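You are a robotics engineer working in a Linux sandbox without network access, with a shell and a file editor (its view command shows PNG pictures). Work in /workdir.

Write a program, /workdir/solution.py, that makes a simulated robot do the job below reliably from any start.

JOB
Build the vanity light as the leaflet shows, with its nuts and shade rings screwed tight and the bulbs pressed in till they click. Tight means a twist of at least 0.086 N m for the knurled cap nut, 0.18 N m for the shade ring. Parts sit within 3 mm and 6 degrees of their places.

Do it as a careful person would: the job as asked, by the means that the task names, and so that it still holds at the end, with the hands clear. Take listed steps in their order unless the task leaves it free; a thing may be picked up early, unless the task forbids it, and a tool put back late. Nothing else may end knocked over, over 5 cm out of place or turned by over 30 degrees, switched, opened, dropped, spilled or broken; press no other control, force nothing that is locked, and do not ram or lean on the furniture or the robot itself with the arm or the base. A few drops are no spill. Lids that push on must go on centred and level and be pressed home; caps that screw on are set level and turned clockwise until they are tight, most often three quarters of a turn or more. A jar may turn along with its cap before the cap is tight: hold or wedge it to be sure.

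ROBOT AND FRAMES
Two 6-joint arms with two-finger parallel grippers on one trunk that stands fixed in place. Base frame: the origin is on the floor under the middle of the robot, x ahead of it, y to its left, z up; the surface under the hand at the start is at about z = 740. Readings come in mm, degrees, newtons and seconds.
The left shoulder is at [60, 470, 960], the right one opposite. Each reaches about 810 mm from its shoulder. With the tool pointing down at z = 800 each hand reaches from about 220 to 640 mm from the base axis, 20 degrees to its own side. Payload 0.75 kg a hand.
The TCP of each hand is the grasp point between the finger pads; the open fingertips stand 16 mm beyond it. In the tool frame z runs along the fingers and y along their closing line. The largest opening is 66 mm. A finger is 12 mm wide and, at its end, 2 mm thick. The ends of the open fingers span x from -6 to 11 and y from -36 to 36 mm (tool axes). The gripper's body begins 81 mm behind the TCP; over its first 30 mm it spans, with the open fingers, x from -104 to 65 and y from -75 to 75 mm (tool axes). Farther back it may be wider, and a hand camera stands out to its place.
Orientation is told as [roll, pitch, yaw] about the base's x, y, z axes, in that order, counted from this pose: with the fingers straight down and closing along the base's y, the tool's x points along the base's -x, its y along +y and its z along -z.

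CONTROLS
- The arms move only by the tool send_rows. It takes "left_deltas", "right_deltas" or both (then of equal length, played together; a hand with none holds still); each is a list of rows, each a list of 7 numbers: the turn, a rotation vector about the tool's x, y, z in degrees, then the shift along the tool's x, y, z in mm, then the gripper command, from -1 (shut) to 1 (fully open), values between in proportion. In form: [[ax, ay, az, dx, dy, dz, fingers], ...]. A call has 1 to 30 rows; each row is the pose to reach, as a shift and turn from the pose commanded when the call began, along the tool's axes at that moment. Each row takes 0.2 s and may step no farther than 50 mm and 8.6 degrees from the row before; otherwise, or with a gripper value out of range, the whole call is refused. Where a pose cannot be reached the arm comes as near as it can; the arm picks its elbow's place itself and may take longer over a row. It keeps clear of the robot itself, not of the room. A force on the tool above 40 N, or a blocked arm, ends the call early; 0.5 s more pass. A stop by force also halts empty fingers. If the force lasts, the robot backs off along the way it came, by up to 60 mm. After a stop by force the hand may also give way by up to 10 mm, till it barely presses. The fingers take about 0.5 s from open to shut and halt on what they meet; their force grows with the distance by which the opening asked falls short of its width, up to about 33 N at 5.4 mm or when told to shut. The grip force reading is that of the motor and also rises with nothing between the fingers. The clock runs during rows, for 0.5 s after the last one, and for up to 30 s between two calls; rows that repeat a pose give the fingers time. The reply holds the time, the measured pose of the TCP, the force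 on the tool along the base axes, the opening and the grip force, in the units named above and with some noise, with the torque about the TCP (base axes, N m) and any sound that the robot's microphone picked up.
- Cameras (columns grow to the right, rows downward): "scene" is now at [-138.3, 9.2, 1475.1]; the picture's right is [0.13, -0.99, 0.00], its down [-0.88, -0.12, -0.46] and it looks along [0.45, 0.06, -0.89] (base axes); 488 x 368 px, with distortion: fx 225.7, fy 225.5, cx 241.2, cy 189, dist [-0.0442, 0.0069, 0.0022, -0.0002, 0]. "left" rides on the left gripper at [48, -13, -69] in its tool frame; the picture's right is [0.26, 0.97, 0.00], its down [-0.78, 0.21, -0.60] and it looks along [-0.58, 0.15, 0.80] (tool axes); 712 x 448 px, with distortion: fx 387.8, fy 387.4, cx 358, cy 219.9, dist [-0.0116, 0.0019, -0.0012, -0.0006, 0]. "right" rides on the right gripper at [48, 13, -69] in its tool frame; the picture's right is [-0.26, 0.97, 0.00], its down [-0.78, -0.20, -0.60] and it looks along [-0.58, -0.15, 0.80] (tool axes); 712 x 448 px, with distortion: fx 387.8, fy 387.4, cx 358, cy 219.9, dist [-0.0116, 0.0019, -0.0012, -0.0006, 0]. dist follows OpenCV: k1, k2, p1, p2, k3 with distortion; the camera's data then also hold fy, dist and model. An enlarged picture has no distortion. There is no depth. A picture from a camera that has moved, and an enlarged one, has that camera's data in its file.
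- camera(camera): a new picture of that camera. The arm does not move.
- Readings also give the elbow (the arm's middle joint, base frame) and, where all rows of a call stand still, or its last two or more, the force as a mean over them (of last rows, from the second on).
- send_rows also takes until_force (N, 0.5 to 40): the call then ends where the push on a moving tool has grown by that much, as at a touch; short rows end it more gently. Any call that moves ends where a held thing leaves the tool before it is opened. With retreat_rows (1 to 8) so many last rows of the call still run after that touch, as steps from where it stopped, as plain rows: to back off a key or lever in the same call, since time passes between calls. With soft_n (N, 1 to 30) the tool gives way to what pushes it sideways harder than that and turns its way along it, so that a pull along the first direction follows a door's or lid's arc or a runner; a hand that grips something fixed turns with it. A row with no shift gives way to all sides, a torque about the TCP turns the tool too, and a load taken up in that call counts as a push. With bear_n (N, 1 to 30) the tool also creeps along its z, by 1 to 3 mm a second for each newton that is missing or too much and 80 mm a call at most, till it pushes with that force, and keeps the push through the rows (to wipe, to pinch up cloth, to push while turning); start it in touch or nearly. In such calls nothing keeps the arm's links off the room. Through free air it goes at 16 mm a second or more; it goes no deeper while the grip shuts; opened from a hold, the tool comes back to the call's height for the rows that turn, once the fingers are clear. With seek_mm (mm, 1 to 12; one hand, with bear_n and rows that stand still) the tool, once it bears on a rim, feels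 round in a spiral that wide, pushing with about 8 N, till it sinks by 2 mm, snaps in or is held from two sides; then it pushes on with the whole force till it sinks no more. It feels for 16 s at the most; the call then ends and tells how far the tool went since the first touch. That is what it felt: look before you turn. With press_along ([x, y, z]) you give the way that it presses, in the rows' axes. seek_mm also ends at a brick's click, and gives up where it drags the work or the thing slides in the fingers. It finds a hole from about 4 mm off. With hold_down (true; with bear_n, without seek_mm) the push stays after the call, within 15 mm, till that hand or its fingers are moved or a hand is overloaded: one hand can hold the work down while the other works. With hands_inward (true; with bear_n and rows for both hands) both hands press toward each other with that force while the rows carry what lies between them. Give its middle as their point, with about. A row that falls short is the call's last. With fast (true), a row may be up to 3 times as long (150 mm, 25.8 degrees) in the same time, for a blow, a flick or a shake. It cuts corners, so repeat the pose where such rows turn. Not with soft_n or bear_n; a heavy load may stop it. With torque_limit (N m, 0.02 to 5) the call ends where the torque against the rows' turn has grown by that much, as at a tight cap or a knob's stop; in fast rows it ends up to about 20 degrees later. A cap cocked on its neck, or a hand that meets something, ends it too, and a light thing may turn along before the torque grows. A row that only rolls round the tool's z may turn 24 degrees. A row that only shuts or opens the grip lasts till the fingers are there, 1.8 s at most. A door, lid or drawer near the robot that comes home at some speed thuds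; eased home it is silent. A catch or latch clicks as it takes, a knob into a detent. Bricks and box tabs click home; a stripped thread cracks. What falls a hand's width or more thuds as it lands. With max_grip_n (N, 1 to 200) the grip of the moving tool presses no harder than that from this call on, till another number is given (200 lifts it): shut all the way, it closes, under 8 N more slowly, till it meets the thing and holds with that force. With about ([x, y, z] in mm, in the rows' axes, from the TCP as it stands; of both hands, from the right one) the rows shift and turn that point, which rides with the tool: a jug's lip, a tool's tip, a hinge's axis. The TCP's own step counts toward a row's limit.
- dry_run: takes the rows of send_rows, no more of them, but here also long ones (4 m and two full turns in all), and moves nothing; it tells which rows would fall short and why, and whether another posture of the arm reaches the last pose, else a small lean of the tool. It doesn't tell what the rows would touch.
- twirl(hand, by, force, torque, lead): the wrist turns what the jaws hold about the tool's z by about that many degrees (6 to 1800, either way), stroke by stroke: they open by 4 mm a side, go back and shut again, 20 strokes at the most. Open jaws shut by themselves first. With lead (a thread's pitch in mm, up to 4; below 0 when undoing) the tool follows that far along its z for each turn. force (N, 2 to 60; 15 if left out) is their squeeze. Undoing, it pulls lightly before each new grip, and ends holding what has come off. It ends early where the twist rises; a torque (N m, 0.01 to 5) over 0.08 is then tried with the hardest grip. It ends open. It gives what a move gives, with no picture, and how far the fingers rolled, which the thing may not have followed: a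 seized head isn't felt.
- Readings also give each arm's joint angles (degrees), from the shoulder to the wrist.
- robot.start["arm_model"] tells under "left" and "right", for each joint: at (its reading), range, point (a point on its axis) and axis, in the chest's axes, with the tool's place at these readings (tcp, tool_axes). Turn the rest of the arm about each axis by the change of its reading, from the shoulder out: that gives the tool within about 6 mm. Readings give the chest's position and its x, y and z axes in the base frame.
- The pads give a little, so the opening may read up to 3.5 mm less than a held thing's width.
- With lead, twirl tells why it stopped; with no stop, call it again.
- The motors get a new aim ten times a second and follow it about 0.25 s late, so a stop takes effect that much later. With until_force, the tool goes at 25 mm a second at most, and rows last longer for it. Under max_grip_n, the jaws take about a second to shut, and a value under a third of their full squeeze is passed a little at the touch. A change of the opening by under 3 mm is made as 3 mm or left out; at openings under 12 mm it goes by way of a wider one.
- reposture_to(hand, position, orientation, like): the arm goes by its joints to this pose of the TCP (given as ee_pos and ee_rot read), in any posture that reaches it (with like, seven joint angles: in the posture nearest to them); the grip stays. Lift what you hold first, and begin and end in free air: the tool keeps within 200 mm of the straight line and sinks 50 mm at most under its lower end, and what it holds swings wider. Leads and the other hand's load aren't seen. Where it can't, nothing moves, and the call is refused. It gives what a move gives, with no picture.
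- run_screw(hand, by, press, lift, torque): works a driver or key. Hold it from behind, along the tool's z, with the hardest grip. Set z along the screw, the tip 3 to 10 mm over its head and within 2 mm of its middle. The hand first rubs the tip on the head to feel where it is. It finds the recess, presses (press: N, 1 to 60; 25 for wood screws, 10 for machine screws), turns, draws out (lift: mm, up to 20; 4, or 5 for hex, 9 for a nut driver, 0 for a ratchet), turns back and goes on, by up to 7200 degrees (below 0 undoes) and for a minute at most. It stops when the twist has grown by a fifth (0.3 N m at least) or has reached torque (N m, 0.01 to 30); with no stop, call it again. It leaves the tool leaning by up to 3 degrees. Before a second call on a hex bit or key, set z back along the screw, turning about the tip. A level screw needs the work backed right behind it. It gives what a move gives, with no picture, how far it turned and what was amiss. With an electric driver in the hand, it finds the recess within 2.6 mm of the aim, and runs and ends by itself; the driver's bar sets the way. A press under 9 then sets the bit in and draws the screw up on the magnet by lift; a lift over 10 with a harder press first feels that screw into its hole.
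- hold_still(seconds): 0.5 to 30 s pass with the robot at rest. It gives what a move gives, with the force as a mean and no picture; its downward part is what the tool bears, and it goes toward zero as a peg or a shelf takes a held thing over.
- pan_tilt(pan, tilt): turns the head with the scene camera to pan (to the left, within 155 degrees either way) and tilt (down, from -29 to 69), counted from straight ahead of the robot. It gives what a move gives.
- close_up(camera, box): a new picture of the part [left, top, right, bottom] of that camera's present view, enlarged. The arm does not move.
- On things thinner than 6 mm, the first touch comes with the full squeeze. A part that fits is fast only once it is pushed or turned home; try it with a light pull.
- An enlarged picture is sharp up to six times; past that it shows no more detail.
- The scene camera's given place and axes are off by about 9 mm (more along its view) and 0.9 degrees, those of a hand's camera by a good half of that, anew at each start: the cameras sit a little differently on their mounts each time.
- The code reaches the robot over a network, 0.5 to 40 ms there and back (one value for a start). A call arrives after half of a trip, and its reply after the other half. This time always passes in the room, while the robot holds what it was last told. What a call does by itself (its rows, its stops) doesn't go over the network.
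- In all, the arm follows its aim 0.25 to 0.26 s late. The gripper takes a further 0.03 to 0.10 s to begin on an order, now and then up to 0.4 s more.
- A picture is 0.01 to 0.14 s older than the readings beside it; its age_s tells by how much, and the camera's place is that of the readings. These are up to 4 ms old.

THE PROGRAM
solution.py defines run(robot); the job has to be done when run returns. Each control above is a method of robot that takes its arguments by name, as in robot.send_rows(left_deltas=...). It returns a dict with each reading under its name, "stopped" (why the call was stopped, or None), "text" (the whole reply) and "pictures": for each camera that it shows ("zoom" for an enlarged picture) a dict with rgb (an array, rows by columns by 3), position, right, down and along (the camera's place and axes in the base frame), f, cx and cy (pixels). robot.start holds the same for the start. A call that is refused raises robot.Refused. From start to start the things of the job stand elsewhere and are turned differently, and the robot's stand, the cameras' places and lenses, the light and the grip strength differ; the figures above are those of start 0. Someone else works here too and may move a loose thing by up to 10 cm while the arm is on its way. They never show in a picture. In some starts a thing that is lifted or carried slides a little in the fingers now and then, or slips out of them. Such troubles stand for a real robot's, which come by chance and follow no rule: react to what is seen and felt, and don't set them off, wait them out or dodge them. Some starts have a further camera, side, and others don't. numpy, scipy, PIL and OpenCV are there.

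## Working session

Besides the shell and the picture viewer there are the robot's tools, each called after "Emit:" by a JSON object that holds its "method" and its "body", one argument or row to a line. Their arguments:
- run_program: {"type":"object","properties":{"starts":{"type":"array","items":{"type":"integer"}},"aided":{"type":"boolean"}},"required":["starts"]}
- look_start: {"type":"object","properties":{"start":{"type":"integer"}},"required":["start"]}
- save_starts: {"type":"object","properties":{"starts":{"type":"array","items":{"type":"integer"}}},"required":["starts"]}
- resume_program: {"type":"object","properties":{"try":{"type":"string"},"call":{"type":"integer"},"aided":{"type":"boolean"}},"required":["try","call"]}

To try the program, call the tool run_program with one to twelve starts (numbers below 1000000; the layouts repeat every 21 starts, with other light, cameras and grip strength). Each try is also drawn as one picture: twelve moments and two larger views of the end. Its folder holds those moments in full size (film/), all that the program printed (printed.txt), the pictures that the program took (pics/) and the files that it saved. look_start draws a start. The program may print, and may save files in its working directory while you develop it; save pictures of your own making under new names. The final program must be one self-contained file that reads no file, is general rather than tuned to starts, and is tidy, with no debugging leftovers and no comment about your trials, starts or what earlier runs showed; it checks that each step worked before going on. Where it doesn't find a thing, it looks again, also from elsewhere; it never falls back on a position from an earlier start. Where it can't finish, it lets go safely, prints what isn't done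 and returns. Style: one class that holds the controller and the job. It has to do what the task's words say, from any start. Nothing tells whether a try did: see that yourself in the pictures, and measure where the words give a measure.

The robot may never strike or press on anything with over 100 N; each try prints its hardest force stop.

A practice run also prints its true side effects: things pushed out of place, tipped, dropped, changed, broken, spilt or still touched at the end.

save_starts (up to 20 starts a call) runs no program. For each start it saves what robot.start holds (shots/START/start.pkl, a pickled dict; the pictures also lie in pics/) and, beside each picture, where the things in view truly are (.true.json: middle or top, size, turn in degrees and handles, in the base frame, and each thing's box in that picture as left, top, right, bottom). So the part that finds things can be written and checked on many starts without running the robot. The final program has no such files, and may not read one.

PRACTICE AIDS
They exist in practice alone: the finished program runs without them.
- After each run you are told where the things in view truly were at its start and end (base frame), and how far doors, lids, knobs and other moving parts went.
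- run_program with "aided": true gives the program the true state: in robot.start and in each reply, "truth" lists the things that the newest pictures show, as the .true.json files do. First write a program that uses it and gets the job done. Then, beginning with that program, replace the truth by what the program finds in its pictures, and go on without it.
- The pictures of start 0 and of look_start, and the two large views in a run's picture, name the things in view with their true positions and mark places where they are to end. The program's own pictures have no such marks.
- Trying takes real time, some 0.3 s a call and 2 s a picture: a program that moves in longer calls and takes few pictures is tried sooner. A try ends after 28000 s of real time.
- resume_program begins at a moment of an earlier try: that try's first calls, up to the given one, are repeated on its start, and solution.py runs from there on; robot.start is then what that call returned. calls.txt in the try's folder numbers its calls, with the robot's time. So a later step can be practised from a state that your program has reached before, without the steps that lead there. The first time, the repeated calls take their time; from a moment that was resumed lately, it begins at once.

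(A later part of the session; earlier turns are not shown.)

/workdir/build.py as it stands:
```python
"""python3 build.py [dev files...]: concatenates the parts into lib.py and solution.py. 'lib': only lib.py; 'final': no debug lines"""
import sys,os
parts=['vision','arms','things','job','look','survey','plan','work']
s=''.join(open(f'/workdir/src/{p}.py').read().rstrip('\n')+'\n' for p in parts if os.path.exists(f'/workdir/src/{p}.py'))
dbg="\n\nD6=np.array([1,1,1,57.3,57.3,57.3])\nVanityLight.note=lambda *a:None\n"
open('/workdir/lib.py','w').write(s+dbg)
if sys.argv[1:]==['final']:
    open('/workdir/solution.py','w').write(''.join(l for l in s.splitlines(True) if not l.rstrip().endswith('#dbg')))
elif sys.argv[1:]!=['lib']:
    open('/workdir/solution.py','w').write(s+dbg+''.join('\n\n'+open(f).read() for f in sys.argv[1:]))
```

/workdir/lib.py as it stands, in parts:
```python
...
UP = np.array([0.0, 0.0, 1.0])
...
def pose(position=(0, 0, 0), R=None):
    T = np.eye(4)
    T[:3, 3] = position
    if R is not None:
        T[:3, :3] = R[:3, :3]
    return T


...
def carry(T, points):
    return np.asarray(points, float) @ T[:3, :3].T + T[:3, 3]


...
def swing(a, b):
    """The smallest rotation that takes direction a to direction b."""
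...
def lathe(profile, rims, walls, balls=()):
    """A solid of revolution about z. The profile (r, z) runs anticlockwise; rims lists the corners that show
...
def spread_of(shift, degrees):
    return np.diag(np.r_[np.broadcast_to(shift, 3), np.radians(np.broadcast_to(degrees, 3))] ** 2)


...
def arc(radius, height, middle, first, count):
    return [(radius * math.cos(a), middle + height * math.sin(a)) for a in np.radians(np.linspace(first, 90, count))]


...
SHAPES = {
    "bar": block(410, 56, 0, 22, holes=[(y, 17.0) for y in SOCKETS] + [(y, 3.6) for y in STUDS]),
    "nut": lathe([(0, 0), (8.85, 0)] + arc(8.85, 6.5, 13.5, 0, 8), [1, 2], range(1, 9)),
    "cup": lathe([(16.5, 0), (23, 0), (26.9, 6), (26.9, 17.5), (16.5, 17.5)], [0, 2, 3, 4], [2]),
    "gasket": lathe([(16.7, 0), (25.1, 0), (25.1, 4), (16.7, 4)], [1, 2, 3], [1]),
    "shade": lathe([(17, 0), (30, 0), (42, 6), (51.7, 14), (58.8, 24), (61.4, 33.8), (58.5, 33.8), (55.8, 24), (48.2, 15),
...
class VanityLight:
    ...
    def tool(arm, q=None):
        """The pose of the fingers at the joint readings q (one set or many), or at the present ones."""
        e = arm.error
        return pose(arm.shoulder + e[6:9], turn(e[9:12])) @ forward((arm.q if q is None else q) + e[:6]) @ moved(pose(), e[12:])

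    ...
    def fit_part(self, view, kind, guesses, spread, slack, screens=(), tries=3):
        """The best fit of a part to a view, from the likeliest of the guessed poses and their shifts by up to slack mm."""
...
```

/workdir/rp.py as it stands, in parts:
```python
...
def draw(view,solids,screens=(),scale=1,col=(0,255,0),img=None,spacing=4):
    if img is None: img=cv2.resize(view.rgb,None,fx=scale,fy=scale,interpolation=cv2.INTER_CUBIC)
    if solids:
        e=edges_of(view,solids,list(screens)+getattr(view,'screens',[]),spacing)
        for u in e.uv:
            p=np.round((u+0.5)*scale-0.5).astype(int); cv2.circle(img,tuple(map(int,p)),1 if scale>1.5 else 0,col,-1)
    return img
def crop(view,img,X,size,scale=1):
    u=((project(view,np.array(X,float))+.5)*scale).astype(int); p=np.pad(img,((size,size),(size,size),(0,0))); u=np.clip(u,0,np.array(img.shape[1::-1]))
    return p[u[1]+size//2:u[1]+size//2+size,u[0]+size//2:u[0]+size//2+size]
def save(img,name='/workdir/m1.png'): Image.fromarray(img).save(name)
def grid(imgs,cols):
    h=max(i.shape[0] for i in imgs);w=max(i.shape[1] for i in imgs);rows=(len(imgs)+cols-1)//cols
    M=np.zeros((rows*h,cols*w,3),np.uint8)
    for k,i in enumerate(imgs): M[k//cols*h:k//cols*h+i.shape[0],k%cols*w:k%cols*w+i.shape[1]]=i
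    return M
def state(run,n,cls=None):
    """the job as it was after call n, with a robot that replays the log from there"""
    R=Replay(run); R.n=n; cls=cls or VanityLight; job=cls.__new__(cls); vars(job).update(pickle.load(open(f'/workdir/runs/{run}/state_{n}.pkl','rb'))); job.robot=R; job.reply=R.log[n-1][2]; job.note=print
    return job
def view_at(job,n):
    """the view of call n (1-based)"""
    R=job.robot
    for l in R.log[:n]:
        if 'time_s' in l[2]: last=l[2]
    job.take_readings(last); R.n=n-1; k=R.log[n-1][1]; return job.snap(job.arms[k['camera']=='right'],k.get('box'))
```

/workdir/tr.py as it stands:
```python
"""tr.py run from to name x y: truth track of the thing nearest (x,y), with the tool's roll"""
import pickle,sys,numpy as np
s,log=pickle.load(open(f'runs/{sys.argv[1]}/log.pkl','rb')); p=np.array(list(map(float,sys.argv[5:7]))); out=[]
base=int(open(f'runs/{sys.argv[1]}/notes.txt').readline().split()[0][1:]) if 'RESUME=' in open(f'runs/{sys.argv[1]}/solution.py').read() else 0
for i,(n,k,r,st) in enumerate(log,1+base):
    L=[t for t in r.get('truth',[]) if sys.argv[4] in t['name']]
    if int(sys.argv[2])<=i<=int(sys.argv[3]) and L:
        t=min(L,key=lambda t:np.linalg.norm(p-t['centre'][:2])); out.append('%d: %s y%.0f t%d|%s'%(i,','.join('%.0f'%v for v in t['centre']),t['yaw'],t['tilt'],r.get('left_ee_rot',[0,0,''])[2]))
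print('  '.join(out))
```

```bash
cd /workdir && python3 build.py lib && cat > v1.py <<'EOF'
from rp import *
run='024_start67'
job=state(run,190)
imgs=[]
for n in (153,161,167,170,182,187,193,198,200,208):
    v=view_at(job,n)
    arm=v.arm
    X=carry(v.tool,[0,0,30 if n in(161,187,198,200) else 70])
    im=cv2.resize(v.rgb,None,fx=2,fy=2,interpolation=cv2.INTER_CUBIC)
    c=crop(v,im,X,380,2).copy(); cv2.putText(c,str(n),(5,20),0,0.7,(255,0,0),2); imgs.append(c)
save(grid(imgs,4))
EOF
rm -f m1.png; python3 v1.py; python3 tr.py 024_start67 148 240 nut 330 -14; echo;  python3 tr.py 024_start67 185 240 nut 400 150
```

```text
148: 442,80,796 y-145 t0|-58.7  149: 442,80,796 y-145 t0|-0.1  150: 442,80,796 y-145 t0|0.0  151: 442,80,796 y-145 t0|0.0  152: 442,80,796 y-145 t0|0.0  153: 442,80,796 y-145 t0|  154: 442,80,796 y-145 t0|0.0  155: 442,80,796 y-145 t0|0.0  156: 442,80,796 y-145 t0|0.0  157: 442,80,796 y-145 t0|0.0  158: 442,80,796 y-145 t0|0.1  159: 442,80,796 y-145 t0|0.1  160: 330,-8,778 y1 t91|0.1  161: 330,-8,778 y1 t91|  162: 331,-7,758 y-1 t89|0.1  163: 330,-7,758 y-3 t87|0.1  164: 330,-7,758 y-3 t87|0.1  165: 330,-7,758 y-3 t87|0.1  166: 330,-7,758 y-3 t87|-78.9  167: 330,-7,758 y-3 t87|  168: 330,-7,758 y-3 t87|-0.3  169: 330,-7,758 y-3 t87|-0.2  170: 330,-7,758 y-3 t87|  171: 330,-7,758 y-3 t87|-0.2  172: 330,-7,758 y-3 t87|-89.9  173: 330,-7,758 y-3 t87|  174: 330,-7,758 y-3 t87|-0.4  175: 330,-7,758 y-3 t87|-0.3  176: 330,-7,758 y-3 t87|  177: 330,-7,758 y-3 t87|-0.3  178: 330,-7,758 y-3 t87|-79.0  179: 330,-7,758 y-3 t87|  180: 330,-7,758 y-3 t87|-0.2  181: 330,-7,758 y-3 t87|-0.1  182: 330,-7,758 y-3 t87|  183: 330,-7,758 y-3 t87|-0.1  184: 330,-6,758 y-2 t88|-0.1  185: 331,-4,786 y-2 t88|-0.1  186: 317,114,780 y-123 t155|-0.1  187: 317,114,780 y-123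 t155|  188: 318,117,759 y-124 t154|-0.1  189: 320,117,759 y-119 t150|-0.1  190: 320,117,759 y-119 t150|-0.1  191: 320,117,759 y-119 t150|-0.1  192: 320,117,759 y-119 t150|-49.5  193: 320,117,759 y-119 t150|  194: 320,117,759 y-119 t150|-50.2  195: 323,120,762 y-117 t160|-50.2  196: 325,121,786 y-116 t160|-50.2  197: 442,80,796 y-145 t0|-31.1  198: 442,80,796 y-145 t0|  199: 442,80,796 y-145 t0|-71.9  200: 442,80,796 y-145 t0|  201: 442,80,796 y-145 t0|-72.1  202: 442,80,796 y-145 t0|-72.2  203: 442,80,796 y-145 t0|-72.1  204: 442,80,796 y-145 t0|-71.9  205: 442,80,796 y-145 t0|-71.9  206: 442,80,796 y-145 t0|-72.3  207: 442,80,796 y-145 t0|128.2  208: 442,80,796 y-145 t0|  209: 442,80,796 y-145 t0|128.6  210: 442,80,796 y-145 t0|129.0  211: 442,80,796 y-145 t0|128.9  212: 442,80,796 y-145 t0|129.0  213: 442,80,796 y-145 t0|129.0  214: 442,80,796 y-145 t0|129.0  215: 442,80,796 y-145 t0|128.8  216: 442,80,796 y-145 t0|128.4  217: 442,80,796 y-145 t0|  218: 442,80,796 y-145 t0|128.5  219: 442,80,796 y-145 t0|128.5  220: 442,80,796 y-145 t0|128.4  221: 442,80,796 y-145 t0|128.4  222: 442,80,796 y-145 t0|128.4  223: 442,80,796 y-145 t0|  224: 442,80,796 y-145 t0|128.7  225: 442,80,796 y-145 t0|128.6  226: 442,80,796 y-145 t0|128.5  227: 442,80,796 y-145 t0|128.4  228: 442,80,796 y-145 t0|128.3  229: 442,80,796 y-145 t0|  230: 442,80,796 y-145 t0|128.4  231: 442,80,796 y-145 t0|128.4  232: 442,80,796 y-145 t0|128.4  233: 442,80,796 y-145 t0|128.3  234: 442,80,796 y-145 t0|-33.5  235: 442,80,796 y-145 t0|  236: 442,80,796 y-145 t0|  237: 442,80,796 y-145 t0|  238: 442,80,796 y-145 t0|  239: 442,80,796 y-145 t0|6.3  240: 442,80,796 y-145 t0|

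185: 442,80,796 y-145 t0|-0.1  186: 442,80,796 y-145 t0|-0.1  187: 442,80,796 y-145 t0|  188: 442,80,796 y-145 t0|-0.1  189: 442,80,796 y-145 t0|-0.1  190: 442,80,796 y-145 t0|-0.1  191: 442,80,796 y-145 t0|-0.1  192: 442,80,796 y-145 t0|-49.5  193: 442,80,796 y-145 t0|  194: 442,80,796 y-145 t0|-50.2  195: 442,80,796 y-145 t0|-50.2  196: 325,121,786 y-116 t160|-50.2  197: 442,80,796 y-145 t0|-31.1  198: 442,80,796 y-145 t0|  199: 397,219,845 y-133 t170|-71.9  200: 397,219,845 y-133 t170|  201: 442,80,796 y-145 t0|-72.1  202: 443,219,816 y-133 t169|-72.2  203: 443,219,820 y-133 t169|-72.1  204: 443,218,809 y-133 t169|-71.9  205: 453,202,796 y-157 t88|-71.9  206: 452,202,796 y-157 t87|-72.3  207: 452,202,796 y-157 t87|128.2  208: 452,202,796 y-157 t87|  209: 452,202,796 y-157 t87|128.6  210: 452,202,796 y-157 t87|129.0  211: 452,202,796 y-157 t87|128.9  212: 452,202,796 y-157 t87|129.0  213: 452,202,796 y-157 t87|129.0  214: 452,202,796 y-157 t87|129.0  215: 452,202,796 y-157 t87|128.8  216: 452,202,796 y-157 t87|128.4  217: 452,202,796 y-157 t87|  218: 452,202,796 y-157 t87|128.5  219: 452,202,796 y-157 t87|128.5  220: 452,202,796 y-157 t87|128.4  221: 452,202,796 y-157 t87|128.4  222: 452,202,796 y-157 t87|128.4  223: 452,202,796 y-157 t87|  224: 452,202,796 y-157 t87|128.7  225: 452,202,796 y-157 t87|128.6  226: 452,202,796 y-157 t87|128.5  227: 452,202,796 y-157 t87|128.4  228: 452,202,796 y-157 t87|128.3  229: 452,202,796 y-157 t87|  230: 452,202,796 y-157 t87|128.4  231: 452,202,796 y-157 t87|128.4  232: 452,202,796 y-157 t87|128.4  233: 452,202,796 y-157 t87|128.3  234: 452,202,796 y-157 t87|-33.5  235: 452,202,796 y-157 t87|  236: 452,202,796 y-157 t87|  237: 452,202,796 y-157 t87|  238: 452,202,796 y-157 t87|  239: 452,202,796 y-157 t87|6.3  240: 452,202,796 y-157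 t87|
```

View /workdir/m1.png

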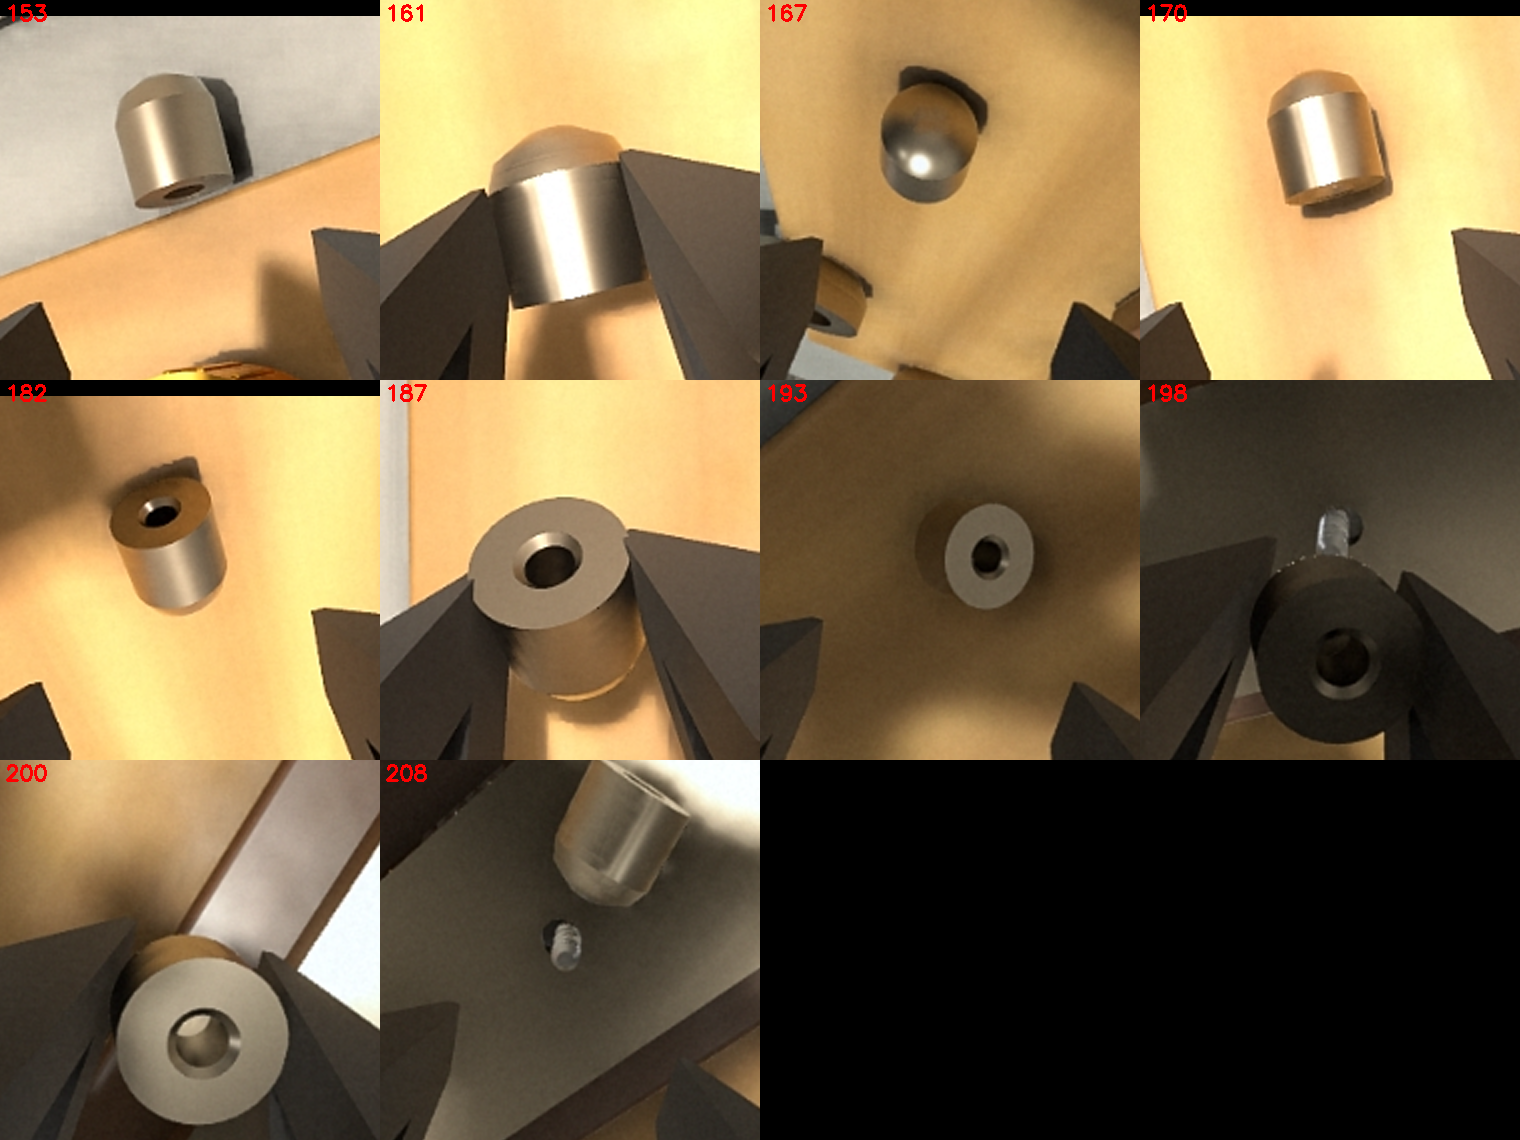

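```bash
cd /workdir && cat src/vision.py
```

```text
import itertools
import math
import re
from types import SimpleNamespace as Record

import cv2
import numpy as np
from scipy.spatial import ConvexHull
from scipy.spatial.transform import Rotation

cv2.setNumThreads(1)
UP = np.array([0.0, 0.0, 1.0])


# ---------------------------------------------------------------- poses (4 x 4, mm and radians)

def unit(v):
    v = np.asarray(v, float)
    return v / np.maximum(np.linalg.norm(v, axis=-1, keepdims=True), 1e-12)


def turn(rotvec):
    return cv2.Rodrigues(np.asarray(rotvec, float))[0]


def rotvec(R):
    return Rotation.from_matrix(R[:3, :3]).as_rotvec()


def pose(position=(0, 0, 0), R=None):
    T = np.eye(4)
    T[:3, 3] = position
    if R is not None:
        T[:3, :3] = R[:3, :3]
    return T


def inverse(T):
    return np.linalg.inv(T)


def carry(T, points):
    return np.asarray(points, float) @ T[:3, :3].T + T[:3, 3]


def shifted(T, by):
    return pose(T[:3, 3] + by, T)


def swing(a, b):
    """The smallest rotation that takes direction a to direction b."""
    a, b = unit(a), unit(b)
    axis = np.cross(a, b)
    if np.linalg.norm(axis) < 1e-9 and a @ b < 0:
        axis = np.cross(a, np.eye(3)[np.argmin(abs(a))])
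        return turn(unit(axis) * math.pi)
    return turn(unit(axis) * math.atan2(np.linalg.norm(axis), a @ b))


def degrees_between(a, b):
    return math.degrees(math.acos(np.clip(unit(a) @ unit(b), -1, 1)))


def difference(A, B):
    """Shift and rotation vector from pose B to pose A, in their common frame."""
    return np.r_[A[:3, 3] - B[:3, 3], rotvec(A[:3, :3] @ B[:3, :3].T)]


def moved(T, step):
    """The inverse of difference: T shifted, and turned about its own origin."""
    return pose(T[:3, 3] + step[:3], turn(step[3:]) @ T[:3, :3])


def lever(arm):
    """Takes a shift and turn at one point to the shift and turn at another, arm away from it."""
    B = np.eye(6)
    B[:3, 3:] = np.cross(np.eye(3), arm).T
    return B


def too_long(rows):
    """Whether any of these rows steps farther than a plain row may."""
    rows = np.vstack([np.zeros(7), rows])
    turns = Rotation.from_rotvec(rows[:, :3], degrees=True)
    return (np.linalg.norm(np.diff(rows[:, 3:6], axis=0), axis=1).max() > 49.5
            or np.degrees((turns[:-1].inv() * turns[1:]).magnitude()).max() > 8.5)


# ---------------------------------------------------------------- shapes

def lathe(profile, rims, walls, balls=()):
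    """A solid of revolution about z. The profile (r, z) runs anticlockwise; rims lists the corners that show
    as edges, walls the segments whose outline shows, balls the heights and radii of its spheres."""
    P = np.array(profile, float)
    D = np.roll(P, -1, 0) - P
    N = unit(np.c_[D[:, 1], -D[:, 0]])
    return Record(kind="lathe", P=P, D=D, N=N, rims=list(rims), walls=list(walls), balls=list(balls),
                  middle=np.array([0, 0, (P[:, 1].min() + P[:, 1].max()) / 2]),
                  size=math.hypot(P[:, 0].max(), np.ptp(P[:, 1]) / 2))


def block(length, width, low, high, holes=(), feet=True):
    """A box along y, with round holes (y, radius) in its top."""
    x, y = width / 2, length / 2
    ring = [(-x, -y), (x, -y), (x, y), (-x, y)]
    lines = []
    for a, b in zip(ring, ring[1:] + ring[:1]):
        lines += [((*a, high), (*b, high)), ((*a, low), (*a, high))]
        if feet:
            lines.append(((*a, low), (*b, low)))
    return Record(kind="block", lines=np.array(lines, float), holes=list(holes), top=high,
                  normals=np.r_[np.eye(3), -np.eye(3)], offsets=np.array([x, y, high, x, y, -low]),
                  middle=np.array([0, 0, (low + high) / 2]), size=math.hypot(x, y, (high - low) / 2))


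def hull(corners, lines=()):
    """A convex solid; lines are the pairs of corners whose edge shows."""
    corners = np.array(corners, float)
    faces = np.unique(ConvexHull(corners).equations.round(6), axis=0)
    middle = (corners.min(0) + corners.max(0)) / 2
    return Record(kind="block", lines=corners[np.array(lines, int).reshape(-1, 2)], holes=[], normals=faces[:, :3],
                  offsets=-faces[:, 3], middle=middle, size=np.linalg.norm(corners - middle, axis=1).max())


def circle(radius, step):
    a = np.linspace(0, 2 * math.pi, int(np.clip(2 * math.pi * radius / step, 12, 120)), endpoint=False)
    return np.c_[np.cos(a), np.sin(a), 0 * a], np.c_[-np.sin(a), np.cos(a), 0 * a]


def outline(shape, eye, step):
    """Points on a shape's edges as seen from eye: places, tangents and the way out of the solid."""
    found = []
    if shape.kind == "block":
        for a, b in shape.lines:
            n = max(int(np.linalg.norm(b - a) / (1.5 * step)), 1)
            X = a + (b - a) * ((np.arange(n) + 0.5) / n)[:, None]
            found.append((X, np.tile(unit(b - a), (n, 1)), 0 * X))
        for y, radius in shape.holes:
            out, along = circle(radius, step)
            found.append((out * radius + [0, y, shape.top], along, 0 * out))
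    else:
        for i in shape.rims:
            (r, z), n = shape.P[i], unit(shape.N[i] + shape.N[i - 1])
            out, along = circle(r, step)
            found.append((out * r + [0, 0, z], along, out * n[0] + UP * n[1]))
        for z, radius in shape.balls:
            sine, R = radius / max(np.linalg.norm(eye - UP * z), radius), swing(UP, eye - UP * z)
            out, along = circle(radius, step)
            out = (out * math.sqrt(1 - sine ** 2) + UP * sine) @ R.T
            found.append((UP * z + out * radius, along @ R.T, out))
        reach, bearing = math.hypot(eye[0], eye[1]), math.atan2(eye[1], eye[0])
        for i in shape.walls:
            n = max(int(round(np.linalg.norm(shape.D[i]) / step)), 1)
            r, z = (shape.P[i] + shape.D[i] * ((np.arange(n) + 0.5) / n)[:, None]).T
            nr, nz = shape.N[i]
            c = (nr * r - nz * (eye[2] - z)) / (nr * reach + 1e-9)
            r, z, c = (v[abs(c) < 0.97] for v in (r, z, c))
            for side in (1, -1):
                a = bearing + side * np.arccos(c)
                out = np.c_[np.cos(a), np.sin(a), 0 * a]
                X, N = out * r[:, None] + UP * z[:, None], out * nr + UP * nz
                found.append((X, unit(np.cross(N, eye - X)), N))
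    return [np.concatenate(v) for v in zip(*found)] if found else [np.zeros((0, 3))] * 3


def hides(shape, points, eye):
    """Which points the shape hides from eye (all in the shape's frame)."""
    hidden = np.zeros(len(points), bool)
    rays = unit(eye - points)
    to = shape.middle - points
    along = np.maximum((to * rays).sum(1), 0)
    near = np.linalg.norm(to - rays * along[:, None], axis=1) < shape.size + 1
    X, V = points[near], rays[near]
    if shape.kind == "block":
        rate = V @ shape.normals.T
        t = (shape.offsets - 0.3 - X @ shape.normals.T) / np.where(abs(rate) < 1e-9, 1e-9, rate)
        hidden[near] = np.where(rate < 0, t, 0).max(1, initial=0) < np.where(rate >= 0, t, 1e9).min(1, initial=1e9)
        return hidden
    r0, z0 = shape.P.T
    dr, dz = shape.D.T
    dz = np.where(abs(dz) < 1e-3, 1e-3, dz)
    s0, s1 = (X[:, 2:] - z0) / dz, V[:, 2:] / dz
    p, q = r0 + dr * s0, dr * s1
    a = (V[:, :2] ** 2).sum(1)[:, None] - q * q
    b = (X[:, :2] * V[:, :2]).sum(1)[:, None] - p * q
    root = b * b - a * ((X[:, :2] ** 2).sum(1)[:, None] - p * p)
    for sign in (1, -1):
        t = (sign * np.sqrt(abs(root)) - b) / np.where(abs(a) < 1e-12, 1e-12, a)
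        s = s0 + s1 * t
        hidden[near] |= ((root > 0) & (t > 0) & (s >= 0) & (s <= 1)).any(1)
    return hidden


# ---------------------------------------------------------------- pictures

def smoothed(rgb):
    return cv2.GaussianBlur(np.log(rgb.astype(np.float32) + 25), (0, 0), 0.8)


def view_of(picture):
    """A picture made ready for edge finding. T is the camera's pose: x right, y down, z along."""
    u, _, vt = np.linalg.svd(np.array([picture[k] for k in ("right", "down", "along")], float).T)
    rgb = np.asarray(picture["rgb"])
    return Record(T=pose(picture["position"], u @ vt), rgb=rgb, image=smoothed(rgb), size=np.array(rgb.shape[1::-1]),
                  f=np.array([picture["f"], picture.get("fy", picture["f"])], float),
                  c=np.array([picture["cx"], picture["cy"]], float),
                  dist=np.array(picture.get("dist", np.zeros(5)), float))


def pixels(view, X):
    """Where points given in the camera's frame show in the picture."""
    depth = np.maximum(X[..., 2], 1e-3)
    x, y = np.clip(X[..., 0] / depth, -2, 2), np.clip(X[..., 1] / depth, -2, 2)
    k1, k2, p1, p2, k3 = view.dist
    s = x * x + y * y
    k = 1 + s * (k1 + s * (k2 + s * k3))
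    return np.stack([x * k + 2 * p1 * x * y + p2 * (s + 2 * x * x),
                     y * k + 2 * p2 * x * y + p1 * (s + 2 * y * y)], -1) * view.f + view.c


def project(view, X):
    return pixels(view, carry(inverse(view.T), X))


def on_level(view, uv, z):
    """Where the rays through pixels meet the level z."""
    K = np.array([[view.f[0], 0, view.c[0]], [0, view.f[1], view.c[1]], [0, 0, 1]])
    xy = cv2.undistortPoints(np.asarray(uv, float).reshape(-1, 1, 2), K, view.dist)[:, 0]
    rays = np.c_[xy, np.ones(len(xy))] @ view.T[:3, :3].T
    return (view.T[:3, 3] + rays * ((z - view.T[2, 3]) / rays[:, 2:])).reshape(np.shape(uv)[:-1] + (3,))


def sample(image, uv):
    uv = np.asarray(uv, np.float32)
    flat = uv.reshape(-1, uv.shape[-2], 2)
    values = [cv2.remap(image, part, None, cv2.INTER_LINEAR, borderMode=cv2.BORDER_REPLICATE)
              for part in np.array_split(flat, len(flat) // 30000 + 1)]
    return np.concatenate(values).reshape(uv.shape[:-1] + image.shape[2:])


def edges_of(view, solids, screens=(), spacing=5.0):
    """The visible edge points of solids, a list of (shape, pose), with their pixels and normals there."""
    eye, found = view.T[:3, 3], []
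    for shape, T in solids:
        own = carry(inverse(T), eye)
        distance = max(np.linalg.norm(own - shape.middle) - 0.5 * min(shape.size, 100), 40)
        X, along, out = outline(shape, own, spacing * distance / view.f[0])
        found.append((carry(T, X), along @ T[:3, :3].T, out @ T[:3, :3].T))
    X, along, out = (np.concatenate(v) for v in zip(*found))
    owner = np.repeat(np.arange(len(found)), [len(points) for points, _, _ in found])
    C = carry(inverse(view.T), X)
    uv = pixels(view, C)
    keep = (C[:, 2] > 20) & (uv > 4).all(1) & (uv < view.size - 5).all(1)
    for shape, T in list(solids) + list(screens):
        back = inverse(T)
        keep[keep] = ~hides(shape, carry(back, (X + 0.4 * out)[keep]), carry(back, eye))
    X, uv = X[keep], uv[keep]
    tangent = unit(project(view, X + 0.1 * along[keep]) - uv)
    return Record(X=X, uv=uv, normal=np.c_[-tangent[:, 1], tangent[:, 0]], tangent=tangent, owner=owner[keep])


def edge_strength(view, edges, reach):
    """The picture's contrast across each edge point, at each whole pixel up to reach to both sides."""
    steps = np.arange(-reach - 1, reach + 2)[None, :, None]
    line = edges.uv[:, None] + steps * edges.normal[:, None]
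    colour = sum(sample(view.image, line + k * edges.tangent[:, None]) for k in (-1.5, 0, 1.5)) / 3
    return np.sqrt((((colour[:, 2:] - colour[:, :-2]) / 2) ** 2).mean(-1))


def edge_peaks(view, edges, reach):
    """For each edge point, the offsets (pixels) of the picture's edges near it and their worth (0 to 1)."""
    s = edge_strength(view, edges, reach + 1)
    left, mid, right = s[:, :-2], s[:, 1:-1], s[:, 2:]
    offset = np.arange(-reach, reach + 1) + np.clip((right - left) / (2 * np.maximum(2 * mid - left - right, 1e-9)), -0.5, 0.5)
    worth = mid ** 2 / (mid ** 2 + 0.025 ** 2) * ((mid >= left) & (mid > right) & (mid > 0.008))
    return offset, worth


def normal_rows(view, edges, origin):
    """How each edge point moves across its edge (pixels) as its body shifts, or turns about origin."""
    C = carry(inverse(view.T), edges.X)
    n = edges.normal * view.f
    g = np.c_[n, -(n * C[:, :2]).sum(1) / C[:, 2]] / C[:, 2:] @ view.T[:3, :3].T
    return np.c_[g, np.cross(edges.X - origin, g)]


def fit_body(views, solids, T, spread, screens=(), reaches=(10, 6, 3, 2), prior=None, trust=None):
    """Moves a body (solids posed in its frame, now at T) till its edges lie on those of the pictures.
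    spread is the 6 x 6 covariance of the prior pose, in the terms of difference(). trust weighs the solids."""
    prior = T if prior is None else prior
    trust = np.ones(len(solids)) if trust is None else trust
    stiffness = np.linalg.inv(spread)
    result = Record(T=T, score=0.0, count=0, information=np.zeros((6, 6)))
    for reach in reaches:
        found = []
        for view in views:
            edges = edges_of(view, [(s, T @ P) for s, P in solids], list(screens) + getattr(view, "screens", []))
            if len(edges.X):
                found.append((normal_rows(view, edges, T[:3, 3]), *edge_peaks(view, edges, reach + 2), trust[edges.owner]))
        if sum(len(rows) for rows, *_ in found) < 8:
            return Record(T=T, score=0.0, count=0, information=np.zeros((6, 6)))
        J, offset, worth, trusted = (np.concatenate(v) for v in zip(*found))
        known, step = difference(T, prior), np.zeros(6)
        for width in np.geomspace(reach * 0.6, max(reach * 0.25, 0.7), 5):
            miss = offset - (J @ step)[:, None]
            vote = worth * np.exp(-0.5 * (miss / width) ** 2)
            total = vote.sum(1)
            target = (vote * offset).sum(1) / np.maximum(total, 1e-9)
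            weight = trusted * total / (total + 0.15) * np.minimum(total + 0.2, 1) / (2.0 * max(width, 1))
            information = J.T @ (J * weight[:, None])
            step = np.linalg.solve(information + stiffness, J.T @ (weight * target) - stiffness @ known)
        T = moved(T, step)
        miss = offset - (J @ step)[:, None]
        result = Record(T=T, score=float((worth * np.exp(-0.5 * (miss / 1.0) ** 2)).max(1).mean()), count=len(J),
                        information=information)
    return result


def spread_of(shift, degrees):
    return np.diag(np.r_[np.broadcast_to(shift, 3), np.radians(np.broadcast_to(degrees, 3))] ** 2)


def edge_maps(image, slack):
    """For each of eight directions, how clearly an edge with that normal passes within slack pixels."""
    gx, gy = (cv2.Sobel(image, cv2.CV_32F, i, 1 - i, ksize=3, scale=1 / 8) for i in (1, 0))
    xx, xy, yy = ((a * b).mean(-1) for a, b in ((gx, gx), (gx, gy), (gy, gy)))
    total, maps = xx + yy + 1e-9, []
    disc = cv2.getStructuringElement(cv2.MORPH_ELLIPSE, (2 * slack + 1,) * 2)
    for a in np.arange(8) * math.pi / 8:
        c, s = np.float32(math.cos(a)), np.float32(math.sin(a))
        across = c * c * xx + 2 * c * s * xy + s * s * yy
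        clear = across / (across + np.float32(0.03 ** 2)) * (across / total) ** 4
        maps.append(cv2.GaussianBlur(cv2.dilate(clear, disc), (0, 0), 0.5 + 0.5 * slack))
    return np.array(maps)


def direction_bins(normals):
    return np.round(np.arctan2(normals[:, 1], normals[:, 0]) / (math.pi / 8)).astype(int) % 8


def best_places(score, count, apart, least=0.0):
    """The (row, column) of the highest peaks of a score map."""
    score, found = score.copy(), []
    for _ in range(count):
        row, column = np.unravel_index(np.argmax(score), score.shape)
        if score[row, column] <= least:
            break
        found.append((row, column))
        score[max(row - apart, 0):row + apart + 1, max(column - apart, 0):column + apart + 1] = -1
    return found


def view_maps(view):
    """The edge maps of a view, at half its size."""
    if not hasattr(view, "maps"):
        view.maps = edge_maps(cv2.resize(view.image, None, fx=0.5, fy=0.5, interpolation=cv2.INTER_AREA), 1)
    return view.maps


def scored_shifts(view, edges, radius, count):
    """The shifts in the picture, up to radius pixels, under which the edge points fit it best, with their scores."""
    r = int(radius / 2) + 1
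    corners = np.round(edges.uv / 2 - 0.25).astype(int) - r
    low, high = corners.min(0), corners.max(0) + 2 * r + 1
    maps = view_maps(view)[:, max(low[1], 0):high[1], max(low[0], 0):high[0]]
    before = np.maximum(-low, 0)
    maps = np.pad(maps, [(0, 0), *zip(before[::-1], (high - low - before)[::-1] - maps.shape[1:])], constant_values=0.25)
    score = np.zeros((2 * r + 1,) * 2, np.float32)
    for k, (u, v) in zip(direction_bins(edges.normal), corners - low):
        score += maps[k, v:v + 2 * r + 1, u:u + 2 * r + 1]
    return [(score[row, column] / len(edges.uv), 2.0 * np.array([column - r, row - r]))
            for row, column in best_places(score, count, 4)]
```

```bash
cd /workdir && cat > v2.py <<'EOF'
from rp import *
import lib
run='024_start67'
job=state(run,190)
old=SHAPES['nut']
new=lathe([(0,8),(2.6,8),(2.6,1.2),(3.8,0),(8.85,0)]+arc(8.85,6.5,13.5,0,8),[2,3,4,5],range(4,12))
imgs=[]
def both(v,place,axis,slack=14):
    out=[]
    for shape in (old,new):
        SHAPES['nut']=shape
        r=[]
        for s in (1,-1):
            T=pose(place,swing(UP,s*np.array(axis,float)))@pose(-shape.middle)
            fit=job.fit_part(v,'nut',[T],spread_of(6,10),slack,tries=5)
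            r.append('%.2f n%d (%.2f)'%(fit.score,fit.count,fit.score*fit.count**.15))
            if shape is new:
                im=draw(v,[(shape,fit.T)],scale=2); imgs.append(crop(v,im,place,300,2).copy())
        out.append(' / '.join(r))
    print(out)
for n in (167,170,173,176,179,182):
    v=view_at(job,n); print(n,end=' '); both(v,np.array([331.5,-6,758]),[0,1,0])
v=view_at(job,193); both(v,np.array([324,118,759]),[0.4,0,-1])
for n in (198,200):
    v=view_at(job,n); print(n,end=' '); both(v,carry(v.tool,[2,0,10]),v.tool[:3,:3]@[-0.42,0,0.9])
save(grid(imgs,6))
EOF
rm -f m1.png; python3 v2.py
```

```text
167 ['0.86 n56 (1.57) / 0.87 n58 (1.60)', '0.86 n56 (1.57) / 0.67 n82 (1.29)']
170 ['0.79 n71 (1.50) / 0.70 n63 (1.31)', '0.72 n84 (1.39) / 0.70 n63 (1.31)']
173 ['0.84 n59 (1.55) / 0.84 n58 (1.54)', '0.84 n59 (1.55) / 0.64 n82 (1.25)']
176 ['0.82 n66 (1.54) / 0.82 n56 (1.49)', '0.84 n90 (1.64) / 0.82 n56 (1.49)']
179 ['0.86 n58 (1.57) / 0.87 n59 (1.61)', '0.86 n58 (1.57) / 0.66 n83 (1.29)']
182 ['0.78 n67 (1.46) / 0.85 n60 (1.57)', '0.82 n92 (1.62) / 0.85 n60 (1.57)']
['0.74 n53 (1.35) / 0.75 n52 (1.35)', '0.66 n77 (1.27) / 0.75 n52 (1.35)']
198 ['0.64 n57 (1.18) / 0.66 n71 (1.25)', '0.66 n130 (1.38) / 0.66 n71 (1.25)']
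200 ['0.70 n58 (1.29) / 0.59 n55 (1.07)', '0.73 n126 (1.51) / 0.59 n55 (1.07)']
```

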